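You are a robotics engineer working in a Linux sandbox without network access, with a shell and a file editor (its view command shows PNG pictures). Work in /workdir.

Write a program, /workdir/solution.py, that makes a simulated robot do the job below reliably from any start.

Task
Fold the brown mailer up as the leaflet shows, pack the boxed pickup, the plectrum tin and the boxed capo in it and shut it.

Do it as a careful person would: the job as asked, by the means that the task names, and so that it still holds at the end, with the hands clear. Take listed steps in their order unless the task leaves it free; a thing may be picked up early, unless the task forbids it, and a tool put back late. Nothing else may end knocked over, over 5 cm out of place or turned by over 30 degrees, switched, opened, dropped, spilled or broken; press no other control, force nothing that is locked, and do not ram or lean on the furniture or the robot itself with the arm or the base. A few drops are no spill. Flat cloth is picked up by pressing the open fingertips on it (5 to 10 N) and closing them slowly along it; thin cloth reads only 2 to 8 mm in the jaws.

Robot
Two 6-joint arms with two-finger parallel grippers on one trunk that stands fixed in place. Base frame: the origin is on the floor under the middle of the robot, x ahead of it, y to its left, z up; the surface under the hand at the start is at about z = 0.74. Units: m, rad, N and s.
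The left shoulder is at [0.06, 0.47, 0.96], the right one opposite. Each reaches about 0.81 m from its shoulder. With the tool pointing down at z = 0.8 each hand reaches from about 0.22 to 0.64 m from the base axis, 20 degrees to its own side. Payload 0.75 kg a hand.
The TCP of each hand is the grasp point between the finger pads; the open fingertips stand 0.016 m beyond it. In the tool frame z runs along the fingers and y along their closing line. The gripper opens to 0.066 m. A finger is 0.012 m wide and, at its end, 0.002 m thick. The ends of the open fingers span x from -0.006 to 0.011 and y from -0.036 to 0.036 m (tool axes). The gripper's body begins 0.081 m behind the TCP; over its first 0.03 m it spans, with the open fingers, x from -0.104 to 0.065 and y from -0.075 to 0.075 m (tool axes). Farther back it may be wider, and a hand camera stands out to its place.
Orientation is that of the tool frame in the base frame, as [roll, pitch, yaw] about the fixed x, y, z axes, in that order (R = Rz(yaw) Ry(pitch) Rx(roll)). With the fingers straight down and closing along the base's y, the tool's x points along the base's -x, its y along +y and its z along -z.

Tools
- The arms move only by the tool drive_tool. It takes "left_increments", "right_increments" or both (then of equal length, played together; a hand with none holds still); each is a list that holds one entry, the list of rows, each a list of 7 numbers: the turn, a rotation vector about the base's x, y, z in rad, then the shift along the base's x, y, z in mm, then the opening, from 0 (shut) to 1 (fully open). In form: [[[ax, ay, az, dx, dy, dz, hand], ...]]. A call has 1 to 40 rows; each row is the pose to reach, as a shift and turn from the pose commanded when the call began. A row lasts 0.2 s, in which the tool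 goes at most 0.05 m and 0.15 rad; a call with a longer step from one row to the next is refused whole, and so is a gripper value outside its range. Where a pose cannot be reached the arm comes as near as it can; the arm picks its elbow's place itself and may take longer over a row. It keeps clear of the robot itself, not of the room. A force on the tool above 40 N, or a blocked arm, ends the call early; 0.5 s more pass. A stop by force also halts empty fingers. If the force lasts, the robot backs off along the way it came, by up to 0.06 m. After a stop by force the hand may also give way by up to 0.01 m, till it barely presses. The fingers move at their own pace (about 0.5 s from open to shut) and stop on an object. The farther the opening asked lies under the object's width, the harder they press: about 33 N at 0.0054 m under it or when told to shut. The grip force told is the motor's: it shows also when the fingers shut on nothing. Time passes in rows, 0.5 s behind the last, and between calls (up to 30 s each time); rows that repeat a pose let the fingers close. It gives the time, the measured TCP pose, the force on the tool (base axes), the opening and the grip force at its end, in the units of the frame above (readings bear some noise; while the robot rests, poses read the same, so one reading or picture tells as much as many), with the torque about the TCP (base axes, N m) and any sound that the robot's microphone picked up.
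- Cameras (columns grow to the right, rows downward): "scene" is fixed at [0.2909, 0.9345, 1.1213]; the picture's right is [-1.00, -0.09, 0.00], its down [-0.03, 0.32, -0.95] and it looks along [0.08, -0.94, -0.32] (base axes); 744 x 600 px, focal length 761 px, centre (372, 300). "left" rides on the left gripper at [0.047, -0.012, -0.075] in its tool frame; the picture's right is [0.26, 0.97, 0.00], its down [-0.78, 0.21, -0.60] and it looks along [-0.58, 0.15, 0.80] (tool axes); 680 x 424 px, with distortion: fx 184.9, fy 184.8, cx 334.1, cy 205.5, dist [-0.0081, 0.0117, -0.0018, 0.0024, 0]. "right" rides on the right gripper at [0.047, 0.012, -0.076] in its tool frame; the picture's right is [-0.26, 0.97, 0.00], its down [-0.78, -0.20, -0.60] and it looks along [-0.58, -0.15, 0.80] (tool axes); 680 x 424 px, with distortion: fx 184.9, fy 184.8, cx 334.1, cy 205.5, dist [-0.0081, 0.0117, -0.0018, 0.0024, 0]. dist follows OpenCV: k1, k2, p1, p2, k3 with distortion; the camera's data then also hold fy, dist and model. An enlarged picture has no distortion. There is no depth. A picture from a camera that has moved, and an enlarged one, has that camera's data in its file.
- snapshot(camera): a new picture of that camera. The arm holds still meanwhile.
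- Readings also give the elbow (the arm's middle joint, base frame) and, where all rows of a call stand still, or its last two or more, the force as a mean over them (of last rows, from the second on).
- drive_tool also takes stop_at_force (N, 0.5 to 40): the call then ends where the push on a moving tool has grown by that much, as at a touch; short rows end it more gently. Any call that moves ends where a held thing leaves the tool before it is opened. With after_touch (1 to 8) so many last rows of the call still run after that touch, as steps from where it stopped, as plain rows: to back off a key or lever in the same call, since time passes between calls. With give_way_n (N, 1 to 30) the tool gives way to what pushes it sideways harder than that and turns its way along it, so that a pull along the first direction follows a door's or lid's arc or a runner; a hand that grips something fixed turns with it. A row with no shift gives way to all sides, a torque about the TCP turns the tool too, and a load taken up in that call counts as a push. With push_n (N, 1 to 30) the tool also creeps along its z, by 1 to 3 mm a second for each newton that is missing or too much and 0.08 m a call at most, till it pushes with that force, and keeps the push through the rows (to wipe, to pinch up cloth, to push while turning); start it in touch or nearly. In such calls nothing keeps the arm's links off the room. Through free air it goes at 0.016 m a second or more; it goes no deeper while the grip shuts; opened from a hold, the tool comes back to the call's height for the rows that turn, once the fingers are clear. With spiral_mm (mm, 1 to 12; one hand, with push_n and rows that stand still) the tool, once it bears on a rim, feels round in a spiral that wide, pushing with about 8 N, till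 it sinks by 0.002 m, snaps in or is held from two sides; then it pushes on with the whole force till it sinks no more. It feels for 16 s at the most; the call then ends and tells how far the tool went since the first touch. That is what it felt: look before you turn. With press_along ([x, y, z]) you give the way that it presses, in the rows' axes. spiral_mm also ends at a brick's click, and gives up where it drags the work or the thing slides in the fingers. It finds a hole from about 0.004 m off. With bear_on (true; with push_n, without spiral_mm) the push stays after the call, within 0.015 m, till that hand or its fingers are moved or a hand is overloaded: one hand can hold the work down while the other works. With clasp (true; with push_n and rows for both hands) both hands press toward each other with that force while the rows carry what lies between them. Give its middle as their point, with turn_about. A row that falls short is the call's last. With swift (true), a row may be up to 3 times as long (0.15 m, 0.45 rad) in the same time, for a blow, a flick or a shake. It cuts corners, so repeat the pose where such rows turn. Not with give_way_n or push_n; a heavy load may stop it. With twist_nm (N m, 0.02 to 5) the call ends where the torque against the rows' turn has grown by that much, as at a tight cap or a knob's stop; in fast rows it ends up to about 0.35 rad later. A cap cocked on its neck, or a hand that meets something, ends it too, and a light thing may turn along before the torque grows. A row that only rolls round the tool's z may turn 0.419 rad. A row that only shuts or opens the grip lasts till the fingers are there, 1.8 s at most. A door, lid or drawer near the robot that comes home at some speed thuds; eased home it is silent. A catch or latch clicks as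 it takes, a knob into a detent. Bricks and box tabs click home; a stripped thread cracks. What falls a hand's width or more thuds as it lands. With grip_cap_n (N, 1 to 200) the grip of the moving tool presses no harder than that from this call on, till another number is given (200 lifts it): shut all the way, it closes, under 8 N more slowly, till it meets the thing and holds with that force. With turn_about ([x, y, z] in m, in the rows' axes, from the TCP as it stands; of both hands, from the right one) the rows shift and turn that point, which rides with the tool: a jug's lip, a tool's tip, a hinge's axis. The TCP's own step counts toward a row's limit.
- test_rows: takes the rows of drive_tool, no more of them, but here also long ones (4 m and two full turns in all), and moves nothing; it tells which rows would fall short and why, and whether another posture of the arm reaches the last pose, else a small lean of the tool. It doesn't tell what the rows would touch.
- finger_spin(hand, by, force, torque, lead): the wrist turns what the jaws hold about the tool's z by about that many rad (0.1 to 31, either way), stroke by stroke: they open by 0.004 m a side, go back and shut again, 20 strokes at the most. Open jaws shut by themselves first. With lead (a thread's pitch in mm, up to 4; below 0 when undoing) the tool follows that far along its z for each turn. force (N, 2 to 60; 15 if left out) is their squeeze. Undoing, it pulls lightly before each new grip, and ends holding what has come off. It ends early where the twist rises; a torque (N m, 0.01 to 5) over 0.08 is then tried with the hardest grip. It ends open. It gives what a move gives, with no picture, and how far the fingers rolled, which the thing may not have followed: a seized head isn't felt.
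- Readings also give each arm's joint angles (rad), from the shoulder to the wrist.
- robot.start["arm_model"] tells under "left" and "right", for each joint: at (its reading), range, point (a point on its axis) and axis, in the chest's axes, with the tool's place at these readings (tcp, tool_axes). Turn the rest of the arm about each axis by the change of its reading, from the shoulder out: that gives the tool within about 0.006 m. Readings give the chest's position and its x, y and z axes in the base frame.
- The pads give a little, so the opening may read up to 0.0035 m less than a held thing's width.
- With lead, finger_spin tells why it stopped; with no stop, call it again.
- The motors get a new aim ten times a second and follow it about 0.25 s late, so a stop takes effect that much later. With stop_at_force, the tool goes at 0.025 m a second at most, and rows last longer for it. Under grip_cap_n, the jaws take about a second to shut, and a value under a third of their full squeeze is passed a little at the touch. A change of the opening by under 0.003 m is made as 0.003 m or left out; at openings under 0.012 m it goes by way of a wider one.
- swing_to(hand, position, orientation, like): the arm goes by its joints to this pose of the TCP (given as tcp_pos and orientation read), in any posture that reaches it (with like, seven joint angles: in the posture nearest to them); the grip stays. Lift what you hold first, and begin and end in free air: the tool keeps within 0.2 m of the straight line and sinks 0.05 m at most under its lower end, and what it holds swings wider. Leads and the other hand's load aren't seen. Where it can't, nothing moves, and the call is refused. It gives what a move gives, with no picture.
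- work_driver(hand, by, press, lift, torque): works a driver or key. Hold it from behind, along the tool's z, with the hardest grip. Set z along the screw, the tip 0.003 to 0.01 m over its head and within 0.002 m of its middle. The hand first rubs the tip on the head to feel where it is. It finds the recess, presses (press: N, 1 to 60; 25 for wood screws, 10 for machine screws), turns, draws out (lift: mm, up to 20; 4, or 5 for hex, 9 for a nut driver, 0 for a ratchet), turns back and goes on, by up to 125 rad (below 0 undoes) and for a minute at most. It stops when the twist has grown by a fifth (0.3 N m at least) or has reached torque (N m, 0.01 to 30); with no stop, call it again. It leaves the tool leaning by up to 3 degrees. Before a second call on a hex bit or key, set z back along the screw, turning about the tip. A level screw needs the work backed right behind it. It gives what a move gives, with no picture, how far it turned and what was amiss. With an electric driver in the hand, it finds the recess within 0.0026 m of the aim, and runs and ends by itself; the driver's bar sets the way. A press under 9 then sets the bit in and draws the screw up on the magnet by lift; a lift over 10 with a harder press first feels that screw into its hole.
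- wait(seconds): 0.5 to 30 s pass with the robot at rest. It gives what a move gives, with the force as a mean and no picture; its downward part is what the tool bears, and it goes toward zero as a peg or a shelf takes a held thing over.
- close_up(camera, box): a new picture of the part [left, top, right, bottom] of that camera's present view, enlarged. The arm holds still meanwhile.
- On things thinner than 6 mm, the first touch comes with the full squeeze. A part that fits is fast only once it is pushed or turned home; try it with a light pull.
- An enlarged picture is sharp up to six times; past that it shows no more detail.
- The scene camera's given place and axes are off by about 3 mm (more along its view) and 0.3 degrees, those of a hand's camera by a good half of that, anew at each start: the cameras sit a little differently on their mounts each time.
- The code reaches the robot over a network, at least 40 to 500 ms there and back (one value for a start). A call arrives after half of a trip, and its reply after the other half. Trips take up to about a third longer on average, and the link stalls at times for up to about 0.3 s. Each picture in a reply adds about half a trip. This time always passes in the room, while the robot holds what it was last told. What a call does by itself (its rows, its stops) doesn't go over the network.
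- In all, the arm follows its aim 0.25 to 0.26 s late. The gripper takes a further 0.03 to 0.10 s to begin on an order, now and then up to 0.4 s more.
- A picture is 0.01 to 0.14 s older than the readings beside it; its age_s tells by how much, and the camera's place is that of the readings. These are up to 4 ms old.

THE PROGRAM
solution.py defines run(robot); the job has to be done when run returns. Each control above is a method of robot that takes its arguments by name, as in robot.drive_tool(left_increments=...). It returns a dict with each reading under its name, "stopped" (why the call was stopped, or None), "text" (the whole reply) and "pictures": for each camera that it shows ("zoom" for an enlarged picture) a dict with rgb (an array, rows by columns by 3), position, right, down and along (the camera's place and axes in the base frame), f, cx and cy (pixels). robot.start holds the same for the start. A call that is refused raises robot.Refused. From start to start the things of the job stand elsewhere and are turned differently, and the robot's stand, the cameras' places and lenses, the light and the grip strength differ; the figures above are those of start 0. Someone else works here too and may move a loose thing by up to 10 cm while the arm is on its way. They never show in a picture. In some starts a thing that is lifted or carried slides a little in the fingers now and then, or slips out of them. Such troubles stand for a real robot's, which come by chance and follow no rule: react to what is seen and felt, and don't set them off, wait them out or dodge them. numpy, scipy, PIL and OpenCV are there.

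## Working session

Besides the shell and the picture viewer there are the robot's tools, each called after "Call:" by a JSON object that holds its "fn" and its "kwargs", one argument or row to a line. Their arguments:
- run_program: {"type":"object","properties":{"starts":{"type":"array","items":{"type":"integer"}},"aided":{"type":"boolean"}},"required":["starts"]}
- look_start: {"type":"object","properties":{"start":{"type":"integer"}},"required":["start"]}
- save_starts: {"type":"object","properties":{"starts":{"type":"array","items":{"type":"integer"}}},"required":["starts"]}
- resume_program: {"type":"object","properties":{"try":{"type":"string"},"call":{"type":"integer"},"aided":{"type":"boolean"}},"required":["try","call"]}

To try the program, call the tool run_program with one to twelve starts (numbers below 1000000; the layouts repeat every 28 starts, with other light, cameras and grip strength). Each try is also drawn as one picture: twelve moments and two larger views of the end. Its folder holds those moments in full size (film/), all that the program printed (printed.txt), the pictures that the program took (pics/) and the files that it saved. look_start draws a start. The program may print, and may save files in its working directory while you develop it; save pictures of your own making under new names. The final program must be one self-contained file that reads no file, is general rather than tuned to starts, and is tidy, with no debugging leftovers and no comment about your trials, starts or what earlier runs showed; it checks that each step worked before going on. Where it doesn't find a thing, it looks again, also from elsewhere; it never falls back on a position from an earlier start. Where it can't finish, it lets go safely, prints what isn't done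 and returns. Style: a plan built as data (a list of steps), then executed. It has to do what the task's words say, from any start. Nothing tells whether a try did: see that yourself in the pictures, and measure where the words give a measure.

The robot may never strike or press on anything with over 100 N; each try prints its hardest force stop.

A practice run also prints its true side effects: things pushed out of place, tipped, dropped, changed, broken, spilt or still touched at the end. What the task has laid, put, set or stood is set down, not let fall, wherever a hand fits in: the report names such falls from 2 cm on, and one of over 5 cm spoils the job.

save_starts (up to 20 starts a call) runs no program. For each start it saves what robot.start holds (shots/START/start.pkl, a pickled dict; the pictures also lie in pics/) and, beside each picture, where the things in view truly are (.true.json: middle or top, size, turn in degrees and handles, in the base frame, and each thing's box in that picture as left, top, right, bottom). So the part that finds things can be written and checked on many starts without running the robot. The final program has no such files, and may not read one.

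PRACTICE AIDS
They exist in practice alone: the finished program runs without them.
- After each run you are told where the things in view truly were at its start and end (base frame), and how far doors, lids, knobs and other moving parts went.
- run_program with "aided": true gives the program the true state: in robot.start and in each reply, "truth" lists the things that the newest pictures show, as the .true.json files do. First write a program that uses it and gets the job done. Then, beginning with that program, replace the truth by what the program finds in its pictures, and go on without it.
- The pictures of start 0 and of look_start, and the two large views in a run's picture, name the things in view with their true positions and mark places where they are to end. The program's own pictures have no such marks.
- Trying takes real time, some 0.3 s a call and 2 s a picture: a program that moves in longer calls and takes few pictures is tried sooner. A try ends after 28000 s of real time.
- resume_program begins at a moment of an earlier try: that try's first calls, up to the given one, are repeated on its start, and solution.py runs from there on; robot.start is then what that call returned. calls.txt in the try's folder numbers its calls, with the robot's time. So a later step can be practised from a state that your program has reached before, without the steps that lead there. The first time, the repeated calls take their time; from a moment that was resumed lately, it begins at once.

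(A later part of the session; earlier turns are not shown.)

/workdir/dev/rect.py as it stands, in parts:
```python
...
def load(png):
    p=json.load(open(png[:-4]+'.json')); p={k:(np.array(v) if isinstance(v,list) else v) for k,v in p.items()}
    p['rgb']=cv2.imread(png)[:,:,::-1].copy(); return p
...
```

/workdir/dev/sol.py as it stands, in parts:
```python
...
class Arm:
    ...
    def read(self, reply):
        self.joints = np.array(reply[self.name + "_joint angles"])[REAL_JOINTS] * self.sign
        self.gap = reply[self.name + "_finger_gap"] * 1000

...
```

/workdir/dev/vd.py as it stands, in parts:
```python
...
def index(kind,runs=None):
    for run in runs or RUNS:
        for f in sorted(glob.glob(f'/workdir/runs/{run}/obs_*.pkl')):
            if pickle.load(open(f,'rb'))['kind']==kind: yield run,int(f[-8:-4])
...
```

View /workdir/dev/m.png

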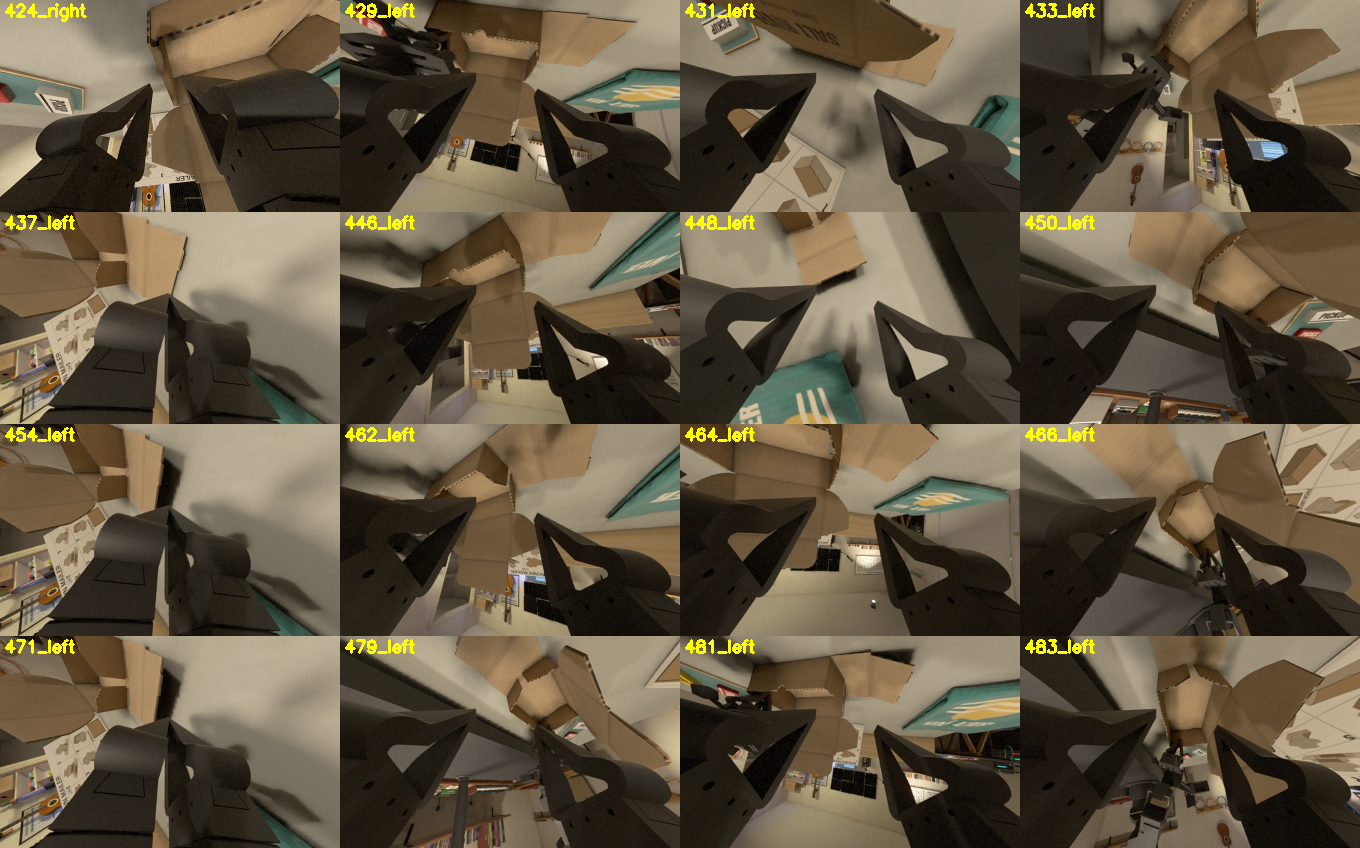

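```bash
cd /workdir; cat > /tmp/ears.py <<'E'
import pickle,glob,re,os
for r in sorted(glob.glob('/workdir/runs/08[23678]_*')):
    out=[]
    cps=sorted(glob.glob(r+'/cp_*.pkl'),key=lambda f:int(f.split('_')[-1][:-4]))
    L=[(c,) for c in cps]
    labels={int(m[1]):m[2] for m in re.finditer(r'== CP (\d+) (.*) t=',open(r+'/log.txt').read())}
    ns=sorted(labels)
    for i,n in enumerate(ns[:-1]):
        if 'lift the' in labels[n]:
            s='right' if 'right' in labels[n] else 'left'
            d=pickle.load(open(f'{r}/cp_{n}.pkl','rb')); e=pickle.load(open(f'{r}/cp_{ns[i+1]}.pkl','rb')); t=d['true']; m=d['mailer']; u=e['true']
            g=lambda t,k:'%.0f'%t.get(k,-99)
            out.append('%s FE %s(%s) BE %s(%s) f%s b%s -> O %s(%s) T%s I%s'%(s[0],g(t,s+' front ear'),g(m,s+' front ear'),g(t,s+' back ear'),g(m,s+' back ear'),g(t,'front'),g(t,'back'),g(u,s+' outer'),g(e['mailer'],s+' outer'),g(u,s+' top'),g(u,s+' inner')))
    print(r[-9:].replace('_start','/'),' | '.join(out))
E
cd dev; sed -i 's/^import pickle,glob,re,os/import sys; sys.path.insert(0,"\/workdir\/dev")\nimport pickle,glob,re,os/' /tmp/ears.py; python3 /tmp/ears.py; cd ..; python3 - <<'E'
import cv2
im=cv2.imread('/workdir/runs/089_start101/film/11_1564s.png'); print(im.shape)
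import numpy as np
c=im[250:420,250:480]; c=cv2.resize(c,None,fx=4,fy=4,interpolation=cv2.INTER_CUBIC); cv2.imwrite('/workdir/dev/m.png',(255*(c/255.)**.6).astype(np.uint8))
E
```

```text
2/68 r FE 91(92) BE 79(79) f89 b85 -> O 21(23) T9 I1 | l FE 91(92) BE 78(80) f89 b88 -> O 22(22) T1 I1
2/70 r FE 86(86) BE 82(81) f88 b83 -> O 18(19) T1 I3 | l FE 79(79) BE 81(82) f89 b88 -> O 0(22) T1 I1
2/71 r FE 85(88) BE 80(80) f88 b80 -> O 21(26) T11 I3 | l FE 80(81) BE 81(82) f89 b88 -> O 0(22) T1 I1
2/73 r FE 85(84) BE 78(77) f89 b87 -> O 16(17) T13 I1 | l FE 92(95) BE 74(75) f89 b88 -> O -0(22) T1 I1
2/74 r FE 84(85) BE 76(77) f88 b84 -> O 17(19) T8 I1 | l FE 78(80) BE 76(77) f88 b88 -> O 19(20) T4 I1
2/76 r FE 89(90) BE 83(84) f88 b86 -> O 22(24) T10 I1 | l FE 90(89) BE 78(79) f88 b88 -> O -0(22) T1 I1
3/77 r FE 88(89) BE 82(83) f88 b86 -> O 18(23) T12 I3 | l FE 88(87) BE 82(83) f89 b88 -> O 0(22) T1 I1
3/79 r FE 87(88) BE 81(81) f88 b83 -> O 25(25) T1 I1 | l FE 79(80) BE 77(77) f89 b88 -> O 23(22) T1 I1
3/80 r FE 85(84) BE 81(81) f88 b83 -> O 16(19) T1 I1 | l FE 80(80) BE 80(81) f89 b88 -> O 0(23) T1 I1
3/82 r FE 85(86) BE 79(78) f88 b86 -> O 20(22) T8 I1 | l FE 86(86) BE 80(84) f89 b88 -> O 0(22) T1 I1
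3/84 r FE 89(90) BE 81(81) f89 b81 -> O 21(25) T1 I1 | l FE 77(78) BE 79(79) f89 b88 -> O 0(22) T1 I1
3/87 r FE 91(92) BE 80(82) f89 b86 -> O 0(22) T-0 I0 | l FE 85(86) BE 81(81) f89 b88 -> O 22(23) T1 I1
3/91 r FE 89(90) BE 78(77) f88 b83 -> O 19(24) T11 I1 | l FE 78(81) BE 78(76) f89 b88 -> O 0(23) T1 I1
3/96 r FE 93(94) BE 82(81) f89 b83 -> O 24(25) T1 I1 | l FE 78(79) BE 82(85) f88 b88 -> O 0(22) T1 I1
6/85 r FE 90(91) BE 82(80) f88 b86 -> O 24(25) T1 I1 | l FE 84(85) BE 79(80) f88 b88 -> O 0(22) T1 I1
6/86 r FE 92(93) BE 80(79) f88 b86 -> O 0(22) T-0 I1 | l FE 86(87) BE 78(78) f89 b88 -> O 0(21) T1 I1
6/88 r FE 88(89) BE 80(80) f87 b83 -> O 17(24) T13 I3 | l FE 80(81) BE 79(81) f88 b88 -> O 0(22) T1 I1
6/89 r FE 88(89) BE 78(77) f88 b88 -> O 19(22) T9 I1 | l FE 86(88) BE 80(80) f88 b88 -> O 0(20) T1 I1
6/90 r FE 86(87) BE 82(81) f88 b80 -> O 12(16) T13 I2 | l FE 77(79) BE 78(79) f89 b88 -> O 0(21) T4 I1
6/93 r FE 86(86) BE 80(79) f87 b82 -> O 20(23) T9 I1 | l FE 81(80) BE 82(81) f89 b88 -> O 0(22) T1 I1
7/66 r FE 86(87) BE 84(84) f88 b86 -> O 0(22) T12 I3 | l FE 92(92) BE 81(81) f88 b89 -> O 0(22) T1 I1
7/92 r FE 93(94) BE 84(86) f89 b87 -> O 0(24) T10 I1 | l FE 86(87) BE 84(86) f89 b89 -> O 0(22) T1 I1
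7/94 r FE 88(78) BE 82(83) f87 b87 -> O 17(20) T8 I1 | l FE 92(91) BE 82(83) f88 b88 -> O 0(23) T1 I1
7/95 r FE 82(83) BE 82(82) f88 b86 -> O 20(22) T12 I2 | l FE 88(92) BE 74(77) f89 b88 -> O 0(21) T2 I1
7/97 r FE 88(83) BE 81(80) f88 b88 -> O 17(19) T11 I3 | l FE 87(88) BE 78(79) f89 b88 -> O 0(23) T1 I1
7/99 r FE 92(94) BE 78(78) f88 b87 -> O 21(24) T11 I1 | l FE 86(87) BE 81(83) f89 b88 -> O 0(23) T1 I1
8/94 r FE 90(90) BE 82(83) f88 b86 -> O 17(21) T12 I2 | l FE 89(89) BE 81(82) f88 b88 -> O 0(22) T1 I1
8/95 r FE 88(89) BE 82(83) f88 b84 -> O 25(25) T1 I1 | l FE 89(89) BE 78(79) f89 b88 -> O 0(23) T1 I1
8/97 r FE 86(85) BE 80(78) f88 b87 -> O 0(21) T9 I1 | l FE 87(87) BE 79(79) f89 b88 -> O 0(23) T1 I1
8/99 r FE 88(88) BE 80(80) f88 b83 -> O 21(26) T12 I3 | l FE 77(77) BE 81(80) f89 b88 -> O 0(22) T1 I1
(400, 640, 3)
```

View /workdir/dev/m.png

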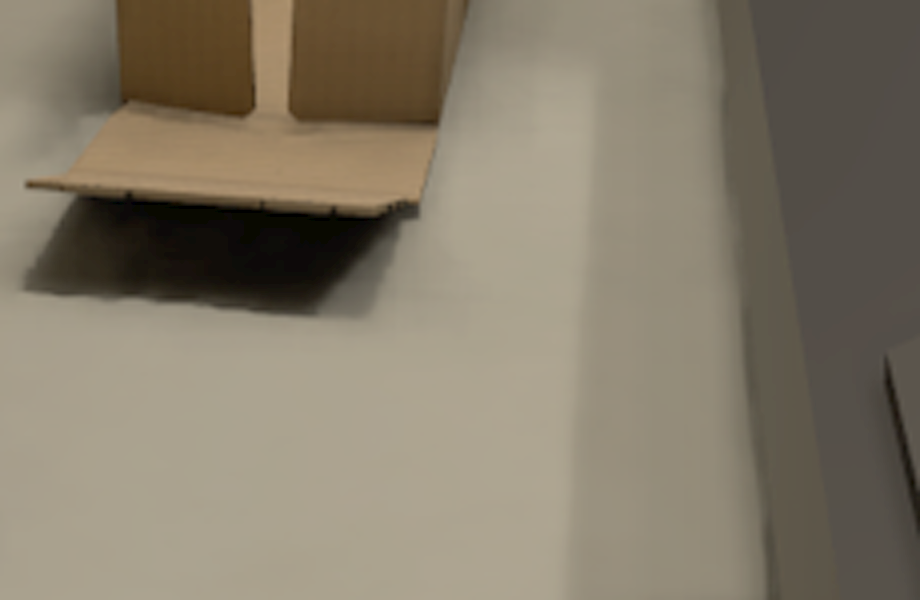

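```bash
cd /workdir; cat > /tmp/ears2.py <<'E'
import glob,re
for r in sorted(glob.glob('/workdir/runs/08[23678]_*')):
    T=open(r+'/log.txt').read(); out=[]
    for lab,key,hand in (('left back ear in','LBE','left'),('right back ear in','RBE','right'),('its left ear in','LFE','left')):
        seg=re.findall(r'before [^\n]*%s x\d.*?(?=== CP)'%lab,T,re.S)[-1]
        st=re.findall(r'\d+ %s (-?\d+) at \[.*?\] lean (\d+) az (-?\d+) close (-?\d+) q345 \[(.*?)\]'%hand,seg)[-1]; a=re.findall(key+r'=(-?\d+)',seg)
        h=re.findall(r'\d+ right (-?\d+) at \[(.*?)\] lean (\d+)',seg)[-1] if key=='LFE' else None
        out.append('%s %s s%s l%s a%s'%(key,'>'.join(a),*st[:3])+(' c%s hold v%s l%s'%(st[3],h[1].split()[1],h[2]) if h else ''))
    rest=T[T.index('its right ear in x1'):T.index('before lift the left')] if 'before lift the left' in T else ''
    print(r[-9:].replace('_start','/'),' | '.join(out),'then','>'.join(re.findall(r'LFE=(\d+)',rest)))
E
python3 /tmp/ears2.py
```

```text
2/68 LBE 79 s8 l56 a75 | RBE 78 s1 l56 a-85 | LFE 21>38>25>89 s11 l12 a135 c45 hold v-50. l42 then 89>92
2/70 LBE 82 s9 l56 a75 | RBE 80 s2 l56 a-75 | LFE 33>34>32>80 s9 l25 a90 c180 hold v-15. l36 then 80>79
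2/71 LBE 79 s12 l56 a79 | RBE 80 s8 l56 a-79 | LFE 32>35>34>81 s13 l25 a90 c180 hold v-15. l37 then 81>81
2/73 LBE 75 s6 l56 a75 | RBE 76 s1 l56 a-85 | LFE 23>33>25>95 s8 l12 a135 c45 hold v-50. l37 then 95>95
2/74 LBE 76 s8 l56 a75 | RBE 74 s3 l56 a-85 | LFE 30>31>30>81 s6 l25 a90 c180 hold v-15. l37 then 81>80
2/76 LBE 78 s10 l56 a96 | RBE 82 s7 l56 a-85 | LFE -0>18>33>20>92 s11 l12 a135 c45 hold v-50. l37 then 92>89
3/77 LBE 83 s6 l56 a75 | RBE 81 s1 l56 a-85 | LFE 19>35>22>88 s10 l12 a135 c45 hold v-50. l37 then 88>87
3/79 LBE 77 s11 l56 a76 | RBE 79 s2 l56 a-76 | LFE 25>36>28>80 s9 l25 a90 c180 hold v-15. l36 then 80>80
3/80 LBE 80 s9 l56 a76 | RBE 79 s2 l56 a-85 | LFE 33>38>35>80 s7 l25 a90 c180 hold v-15. l36 then 80>80
3/82 LBE 79 s3 l56 a75 | RBE 79 s1 l56 a-85 | LFE 29>34>33>84 s12 l12 a135 c45 hold v-50. l37 then 84>86
3/84 LBE 78 s9 l56 a77 | RBE 81 s3 l56 a-77 | LFE 30>33>32>77 s13 l25 a90 c180 hold v-15. l36 then 77>78
3/87 LBE 81 s10 l56 a75 | RBE 78 s5 l56 a-85 | LFE 30>33>33>86 s11 l12 a135 c45 hold v-50. l39 then 86>86
3/91 LBE 78 s10 l56 a76 | RBE 82 s3 l56 a-85 | LFE 32>32>80 s8 l25 a90 c180 hold v-15. l37 then 80>81
3/96 LBE 80 s7 l56 a76 | RBE 80 s8 l56 a-85 | LFE 29>35>30>79 s10 l25 a90 c-180 hold v-15. l39 then 79>79
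6/85 LBE 78 s1 l56 a75 | RBE 77 s3 l56 a-85 | LFE 0>33>40>33>85 s6 l12 a90 c-180 hold v-65. l34 then 85>85
6/86 LBE 77 s5 l56 a75 | RBE 81 s2 l56 a-85 | LFE 31>35>31>88 s12 l12 a135 c45 hold v-50. l37 then 88>87
6/88 LBE 78 s8 l56 a78 | RBE 79 s2 l56 a-85 | LFE 32>35>32>82 s12 l25 a90 c180 hold v-15. l37 then 82>81
6/89 LBE 79 s6 l56 a75 | RBE 78 s8 l56 a-85 | LFE 3>36>33>36>88 s6 l12 a135 c45 hold v-50. l36 then 88>88
6/90 LBE 79 s5 l56 a78 | RBE 81 s7 l56 a-85 | LFE 14>32>34>34>78 s13 l25 a90 c-180 hold v-15. l36 then 78>79
6/93 LBE 82 s10 l56 a79 | RBE 79 s1 l56 a-85 | LFE 31>41>31>82 s12 l25 a90 c-180 hold v-15. l42 then 82>80
7/66 LBE 81 s6 l56 a75 | RBE 81 s4 l56 a-85 | LFE 16>37>21>92 s12 l12 a135 c45 hold v-50. l38 then 92>92
7/92 LBE 84 s7 l56 a75 | RBE 85 s0 l56 a-85 | LFE 29>50>32>86 s6 l12 a135 c45 hold v-50. l43 then 86>87
7/94 LBE 83 s10 l56 a75 | RBE 81 s3 l56 a-85 | LFE 18>32>22>93 s11 l12 a135 c45 hold v-50. l38 then 93>91
7/95 LBE 74 s7 l56 a85 | RBE 79 s3 l56 a-85 | LFE 34>36>34>91 s8 l12 a135 c45 hold v-50. l36 then 91>92
7/97 LBE 78 s3 l56 a75 | RBE 80 s5 l56 a-85 | LFE 33>36>35>87 s5 l12 a135 c45 hold v-50. l38 then 87>88
7/99 LBE 80 s8 l56 a75 | RBE 75 s6 l56 a-85 | LFE 32>34>33>87 s9 l12 a135 c45 hold v-50. l37 then 87>87
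8/94 LBE 81 s6 l56 a75 | RBE 81 s4 l56 a-85 | LFE 30>32>34>90 s8 l12 a135 c45 hold v-50. l38 then 90>89
8/95 LBE 78 s10 l56 a76 | RBE 83 s5 l56 a-85 | LFE 29>34>33>90 s9 l12 a135 c45 hold v-50. l37 then 90>89
8/97 LBE 78 s4 l56 a75 | RBE 78 s-0 l56 a-85 | LFE 33>38>35>88 s6 l12 a135 c45 hold v-50. l38 then 88>87
8/99 LBE 78 s10 l56 a76 | RBE 78 s2 l56 a-76 | LFE 2>33>37>34>80 s11 l25 a90 c180 hold v-15. l38 then 80>77
```

```bash
cd /workdir; wc -l src/*.py; ls
```

```text
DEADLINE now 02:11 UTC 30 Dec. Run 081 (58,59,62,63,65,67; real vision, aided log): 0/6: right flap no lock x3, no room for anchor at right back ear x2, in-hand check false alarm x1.
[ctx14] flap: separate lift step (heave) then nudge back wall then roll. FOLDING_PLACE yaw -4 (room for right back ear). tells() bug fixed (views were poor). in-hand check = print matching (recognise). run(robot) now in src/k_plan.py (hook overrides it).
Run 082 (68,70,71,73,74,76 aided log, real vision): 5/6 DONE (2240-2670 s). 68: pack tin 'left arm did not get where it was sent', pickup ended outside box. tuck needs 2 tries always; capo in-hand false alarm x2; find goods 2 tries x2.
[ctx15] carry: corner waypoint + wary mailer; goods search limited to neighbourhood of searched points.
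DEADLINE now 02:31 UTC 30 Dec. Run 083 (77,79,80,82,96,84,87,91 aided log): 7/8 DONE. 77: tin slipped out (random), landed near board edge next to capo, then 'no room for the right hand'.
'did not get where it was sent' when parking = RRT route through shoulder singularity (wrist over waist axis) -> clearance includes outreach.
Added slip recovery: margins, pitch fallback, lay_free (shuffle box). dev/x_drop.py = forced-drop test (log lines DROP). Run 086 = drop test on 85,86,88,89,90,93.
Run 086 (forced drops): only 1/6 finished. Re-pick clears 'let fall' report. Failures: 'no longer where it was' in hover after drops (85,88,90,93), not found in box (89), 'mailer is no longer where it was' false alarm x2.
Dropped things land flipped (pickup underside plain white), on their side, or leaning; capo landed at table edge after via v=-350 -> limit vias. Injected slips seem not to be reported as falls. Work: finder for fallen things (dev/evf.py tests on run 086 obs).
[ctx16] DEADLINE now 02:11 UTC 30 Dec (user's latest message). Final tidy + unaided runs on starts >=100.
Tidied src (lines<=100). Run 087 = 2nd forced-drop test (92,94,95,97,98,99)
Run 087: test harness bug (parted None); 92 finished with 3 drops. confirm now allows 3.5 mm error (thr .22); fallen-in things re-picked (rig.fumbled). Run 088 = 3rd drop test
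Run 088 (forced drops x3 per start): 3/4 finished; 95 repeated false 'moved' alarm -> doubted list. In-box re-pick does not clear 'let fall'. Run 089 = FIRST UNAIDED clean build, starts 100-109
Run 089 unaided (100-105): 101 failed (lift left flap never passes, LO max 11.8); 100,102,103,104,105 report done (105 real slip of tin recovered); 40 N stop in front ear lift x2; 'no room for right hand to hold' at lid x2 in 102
   344 src/a_core.py
   101 src/b_model.py
   402 src/c_vision.py
   129 src/d_room.py
   138 src/e_goods.py
   270 src/f_job.py
   215 src/g_stroke.py
   227 src/h_fold.py
   130 src/i_pack.py
   558 src/k_plan.py
  2514 total
dev
pics
runs
shots
solution.py
src
src_082
src_083
src_086
src_bak12
start0
```

```bash
cd /workdir; cat src/h_fold.py
```

```text
# ------------------------------------------------------------------ strokes that hold and move

def anchors(m, name, places, press, later):
    """Ways to press the mailer down at one of some places, while it takes some later shapes."""
    for (u, v), lean, turn, across in itertools.product(
            places, (30, 42, 15, 52), (0, -25, 25, -50, 50), (1, 0)):
        azimuth = bearing(shoulder_of(name) - m.point(u, v, 0)) - m["yaw"] + turn
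        rot = attitude(azimuth, lean, azimuth + 90 * across)
        level = CARD + 5 * sind(lean) * across
        moments = [at(m, (u, v, level + height), rot, 24.0 * across, force=-UP * force)
                   for height, force in ((25, 0), (0, 0), (0, press))]
        yield moments[:2] + [pause(moments[2])] + [Moment(moments[2].way, shape) for shape in later]


def blank_drag(name, shapes, u, v, lean):
    """Press on the flat blank, and draw it through some places."""
    points = [shape.point(u, v, CARD + 5 * sind(lean) - 1) for shape in shapes]
    azimuth = bearing(shoulder_of(name) - np.mean(points, axis=0))
    rot = attitude(azimuth, lean, azimuth + 90)
    pull = unit(points[-1] - points[0] + UP * 1e-6) * 1.8 - UP * 6
    return ([Moment(Way(points[0] + UP * rise, rot, 0.0, -UP * press), shapes[0])
             for rise, press in ((35, 0), (0, 0), (0, 6))]
            + [Moment(Way(point, rot, 0.0, pull), shape) for point, shape in zip(points, shapes)]
            + [Moment(Way(points[-1], rot, 0.0, pull, stay=0.8), shapes[-1], True)]
            + [Moment(Way(points[-1] + UP * rise, rot), shapes[-1]) for rise in (0, 35)])


def board_push(m, board, onward, distance, lean):
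    """Open fingertips push on the middle of an edge of the board."""
    rot = attitude(bearing(onward), lean, bearing(onward) + 90)
    edge = vec(*board.centre[:2], TABLE + 3.5) - onward * (np.abs(onward @ board.rot) @ board.half)
    return [Moment(Way(edge + onward * (along - 6) + UP * rise, rot, JAWS, onward * push), m)
            for along, rise, push in ((-14, 50, 0), (-14, 0, 0), (0, 0, 0), (distance / 8, 0, 1.2),
                                      (distance, 0, 1.2), (distance - 14, 0, 0),
                                      (distance - 14, 50, 0))]


def wall_top(m, side, v, slant, place):
    """Pinch the front wall from its top edge, set it upright at a place and press it down."""
    def moment(share, gap=0.0, back=0.0, press=0.0):
        shape = m.moved(place, share).but({"front": m["front"] + share * (90 - m["front"])})
        return grip(shape, "front", -100, v * SIDES[side], SIDES[side] * (180 - slant), gap,
                    -UP * press, back)

    return [moment(0, 40, 62), moment(0, 40), pause(moment(0)), moment(0.5), moment(1),
            moment(1, press=8)]


def wall_side(m, side, u, tilt, place):
    """Pinch a finished side wall from above, draw the mailer to a place and press it down."""
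    def moment(share, height=42.0, gap=0.0, press=0.0):
        return at(m.moved(place, share), (u, 94.8 * SIDES[side], height),
                  about_v(-tilt) @ attitude(0, 0, 90), gap, force=-UP * press)

    return [moment(0, 88, 34), moment(0, 42, 34), moment(0), moment(0.5), pause(moment(1)),
            moment(1, press=8)]


def back_stop(m, side, lean, azimuth):
    """Shut fingers stand on the table behind the back wall, so that the mailer cannot slide."""
    s = SIDES[side]
    return slowly([at(m, (69 + away, 68 * s, height), attitude(azimuth * s, lean, azimuth * s),
                      force=-UP * press) for away, height, press
                   in ((20, 30, 0), (12, 9, 0), (0, 7, 0), (0, 0, 0), (0, 0, 10))], 30)


# ------------------------------------------------------------------ strokes that fold the box

RELAXING = 30.0  # seconds for which a crease is held, so that it springs back less


def ear_lift(m, wall, side, lean, push):
    """A fingertip pushes on the edge of an ear that lies flat, and takes it up by friction."""
    s, ear = SIDES[side], f"{side} {wall} ear"
    u = 82 if wall == "back" else -82

    def moment(angle, outside, rise, share, press=0.0):
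        turn = about_w(90 * s)
        rot = turn @ about_v(6 - 0.3 * angle) @ attitude(90, lean * s, 0)
        radial, onward = vec(cosd(angle), 0, sind(angle)), vec(-sind(angle), 0, cosd(angle))
        place = 56.4 * radial + vec(outside, 0, rise + 5 * sind(abs(lean)))
        force = onward * min(angle / 11, 1.3) * (share > 0) - radial * push * share - UP * press
        crease = vec(u, 94.8 * s, 0)
        return at(m.but({ear: angle}), crease + turn @ place, rot, 56.0, 1, turn @ force)

    return ([moment(0, 5, 25, 0), moment(0, 5, 6, 0), moment(0, 5, 0, 0, 3),
             stay(moment(0, -1, 0, 1, 3)), stay(moment(0, -1, 0, 1))]
            + slowly([moment(angle, -1 - angle / 15, 0, 1) for angle in (5, 12, 24, 36, 48)])
            + [stay(moment(48, -4.2, 0, 1), 0.6), moment(34, -3, 0, 0.6), moment(22, -2, 0, 0),
               moment(22, 9, 0, 0), moment(22, 9, 20, 0)])


def ear_raise(m, wall, side, slant, peak, bend):
    """Pinch an ear that stands a little off the table, and raise its wall by it."""
    s, ear, out = SIDES[side], f"{side} {wall} ear", 1 if wall == "back" else -1
    heading = np.degrees(np.arctan2(s * cosd(slant), out * sind(slant)))

    def moment(angle):
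        lifting = np.interp(angle, (0, 15, 30, 50), (0, 4, 2.5, 2.5))
        shape = m.but({wall: angle, ear: np.interp(angle, (0, peak), (45, bend))})
        return grip(shape, ear, 106 * out, 120 * s, heading,
                    force=lifting * vec(-out * sind(angle), 0, cosd(angle)))

    held = moment(m[wall]).way
    lower = vec(*held.pos[:2], max(TABLE + 6 + 5 * abs(held.rot[2, 0]),
                                   m.on(ear, 106 * out, 120 * s)[2] - 14))
    return ([Moment(Way(lower + held.rot[:, 1] * 17 + m.rot[:, 1] * s * away + UP * rise,
                        held.rot, 34.0), m) for away, rise in ((42, 25), (42, 2), (8, 0))]
            + [moment(angle) for angle in np.linspace(m[wall], peak, 5)])


def wing_over(m, side, slant, place):
    """Pinch a wing, draw the blank to a place by it, and fold the back wall far over."""
    s, peak = SIDES[side], 150

    def moment(shape, angle, lid=0.0, gap=0.0, back=0.0, press=0.0):
        return grip(shape.but({"back": angle, "lid": lid}), side + " wing", 210, 118 * s,
                    s * (90 - slant), gap, -UP * press, back)

    end, start, lid = m.moved(np.add(place, (9, -5, 0))), m["back"], m["lid"]
    beyond, there = (end.moved(end.point(u, 0, 0)[:2]) for u in (-7, -30))
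    over = [moment(beyond.moved(there.point(0, 0, 0)[:2], share), angle, bent, press=press)
            for share, angle, bent, press in ((0.4, 80, 7, 0), (0.8, 98, 8, 0), (1, 116, 6, 2),
                                              (1, 134, 3, 3), (1, peak, 0, 4))]
    return ([moment(m, start, lid, 45, 55), moment(m, start, lid, 45), pause(moment(m, start, lid)),
             moment(m, 62), moment(beyond, 62), *over[:-1], pause(over[-1]),
             pause(moment(there, peak, 0, JAWS)), pause(moment(there, peak, 0, press=2))]
            + [moment(there, angle) for angle in (134, 114, 98)]
            + [moment(end, 98), moment(end, 96, 0, 45), moment(end, 92, 0, 45, 55)])


def wall_upright(m, side, slant):
    """Pinch a wing, and set the back wall upright by it."""
    def moment(angle, gap=0.0, back=0.0):
        return grip(m.but({"back": angle}), side + " wing", 205, 124 * SIDES[side],
                    SIDES[side] * (90 - slant), gap, back=back)

    return [moment(m["back"], 45, 50), moment(m["back"], 45), moment(m["back"], 12),
            stay(moment(94 if m["back"] < 91 else 88, 12), 1.5), moment(91, 12), moment(91, 45),
            moment(91, 45, 50)]


def wall_press(m, lean, azimuth, closing):
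    """Shut fingers press the back wall further over, where it lies nearly flat already."""
    def moment(angle, rise=0.0, press=0.0):
        shape = m.but({"back": angle, "lid": 0.0})
        return at(shape, shape.local(shape.on("back", 131, 15, -3.5)) + UP * rise,
                  attitude(azimuth, lean, closing), force=-UP * press)

    start = m["back"]
    return [moment(start, 45), pause(moment(start, 0, 2)),
            *slowly([stay(moment(161, 0, 3.5), RELAXING), pause(moment(start, 0, 2))], 30),
            moment(start, 45)]


def ear_in(m, wall, side, azimuths, lean, height, standoff):
    """Shut fingers push an ear round the end of its standing wall, and beyond its place."""
    s, ear, out, peak = SIDES[side], f"{side} {wall} ear", 1 if wall == "back" else -1, 135

    def moment(angle, spare=0.0, away=0.0, rise=0.0, load=0.0):
        shape, reach = m.but({ear: angle}), np.interp(angle, (-40, 10), (47, 44)) + away
        azimuth = s * np.interp(angle, (-40, 10, peak), azimuths) + m["yaw"]
        pos = shape.on(ear, out * (61.5 + height), s * (94.8 + reach), -standoff - spare)
        rot, force = attitude(azimuth, lean, azimuth + 90), shape.axes(ear)[:, 2] * load
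        return Moment(Way(vec(*pos[:2], TABLE + height + rise), rot, 0.0, force), shape)

    start, rest = min(m[ear], 40) - 6, 0.6 * peak
    return ([moment(start, 8, 38, 25), moment(start, 8, 33, 3), moment(start, 5, rise=3)]
            + [moment(angle, rise=2, load=1.3) for angle in np.linspace(start + 15, peak, 7)]
            + [stay(moment(peak, rise=1, load=1.3), RELAXING)]
            + [moment(angle, load=0.5) for angle in np.linspace(peak, rest, 4)[1:]]
            + [moment(rest, 14), moment(rest, 40, rise=35)])


def flap_roll(m, side, u, tilt, spin):
    """Raise a side flap, roll it over the ears and squeeze it flat, first high up and then low.

    One finger takes a flat flap from under its tip; the other takes one that is half rolled.
    """
    s = SIDES[side]
    outer, top, inner = (f"{side} {name}" for name in ("outer", "top", "inner"))

    def moment(angles, reach, lean, gap=0.0, load=0.0, rise=0.0):
        shape = m.but(dict(zip((outer, top, inner), angles)))
        if angles[0] > 60:
            shape = shape.but({f"{side} {wall} ear": 90 for wall in ("front", "back")})
        tip = shape.on(inner, u, s * (176.3 + reach), -2.5) + UP * rise
        rot = (about_v(-tilt) @ attitude(90 * s, lean, 90)
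               @ about_w(np.interp(angles[0], (30, 90), (spin, 0))))
        return at(shape, m.local(tip), rot, gap, -s, shape.axes(inner)[:, 2] @ m.rot * load)

    def astride(height, lean, gap=0.0):
        return at(moment((90, 90, 90), 0, 0).mailer, (u, s * min(94.7, 99.5 - gap / 2), height),
                  about_v(-tilt) @ attitude(90 * s, lean, 90), gap)

    def outside(angle, spare=0.0, back=0.0, load=0.0):
        shape = m.but({outer: angle})
        rot = (about_v(-tilt) @ attitude(90 * s, np.interp(angle, (48, 88), (34, 14)), 90)
               @ about_w(np.interp(angle, (48, 88), (spin / 6, 0))))
        tip = m.local(shape.on(outer, u, s * 152, -2.5 - spare)) - rot[:, 2] * back
        return at(shape, tip, rot, JAWS, s, shape.axes(outer)[:, 2] @ m.rot * load)

    if half_rolled(m, side):
        start = np.clip(m[outer], 48, 85)
        raising = ([outside(start, 8, 50), outside(start, 8)]
                   + [outside(angle, load=1.5) for angle in np.linspace(start, 88, 4)])
    else:
        raising = [moment((0, 0, 0), 91, 44, rise=45), pause(moment((0, 0, 0), 91, 44, rise=19)),
                   pause(moment((0, 0, 0), 50, 44, rise=19)), moment((16, 3, 3), 48, 44, load=0.8),
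                   *(moment((angle, 6, 6), 48, lean, load=1)
                     for angle, lean in ((30, 44), (45, 40), (60, 36), (75, 31), (90, 26))),
                   moment((91, 25, 13), 46, 12, 30, 2.5), moment((91, 50, 13), 44, 4, 66, 2.8),
                   moment((91, 77, 13), 43, 0, 66, 3)]
    return raising + [stay(moment((91, 90, 30), 42, 0, 66, 2.5))] + slowly(
        [moment((91, 90, 52), 41, 0, 44, 2), moment((91, 90, 68), 39, 0, 30, 1), astride(38, 0, 25),
         astride(17, -4, 31), astride(16, -4)])


def flap_lift(roll, side):
    """The beginning of a roll and the way back, which leave a flap standing off the table."""
    rest = roll[0].mailer.but({side + " outer": 26})
    back = [Moment(moment.way._replace(force=np.zeros(3)), rest) for moment in roll[5::-1]]
    return roll[:7] + back


def half_rolled(m, side):
    return m[side + " top"] + m[side + " inner"] > 55
```

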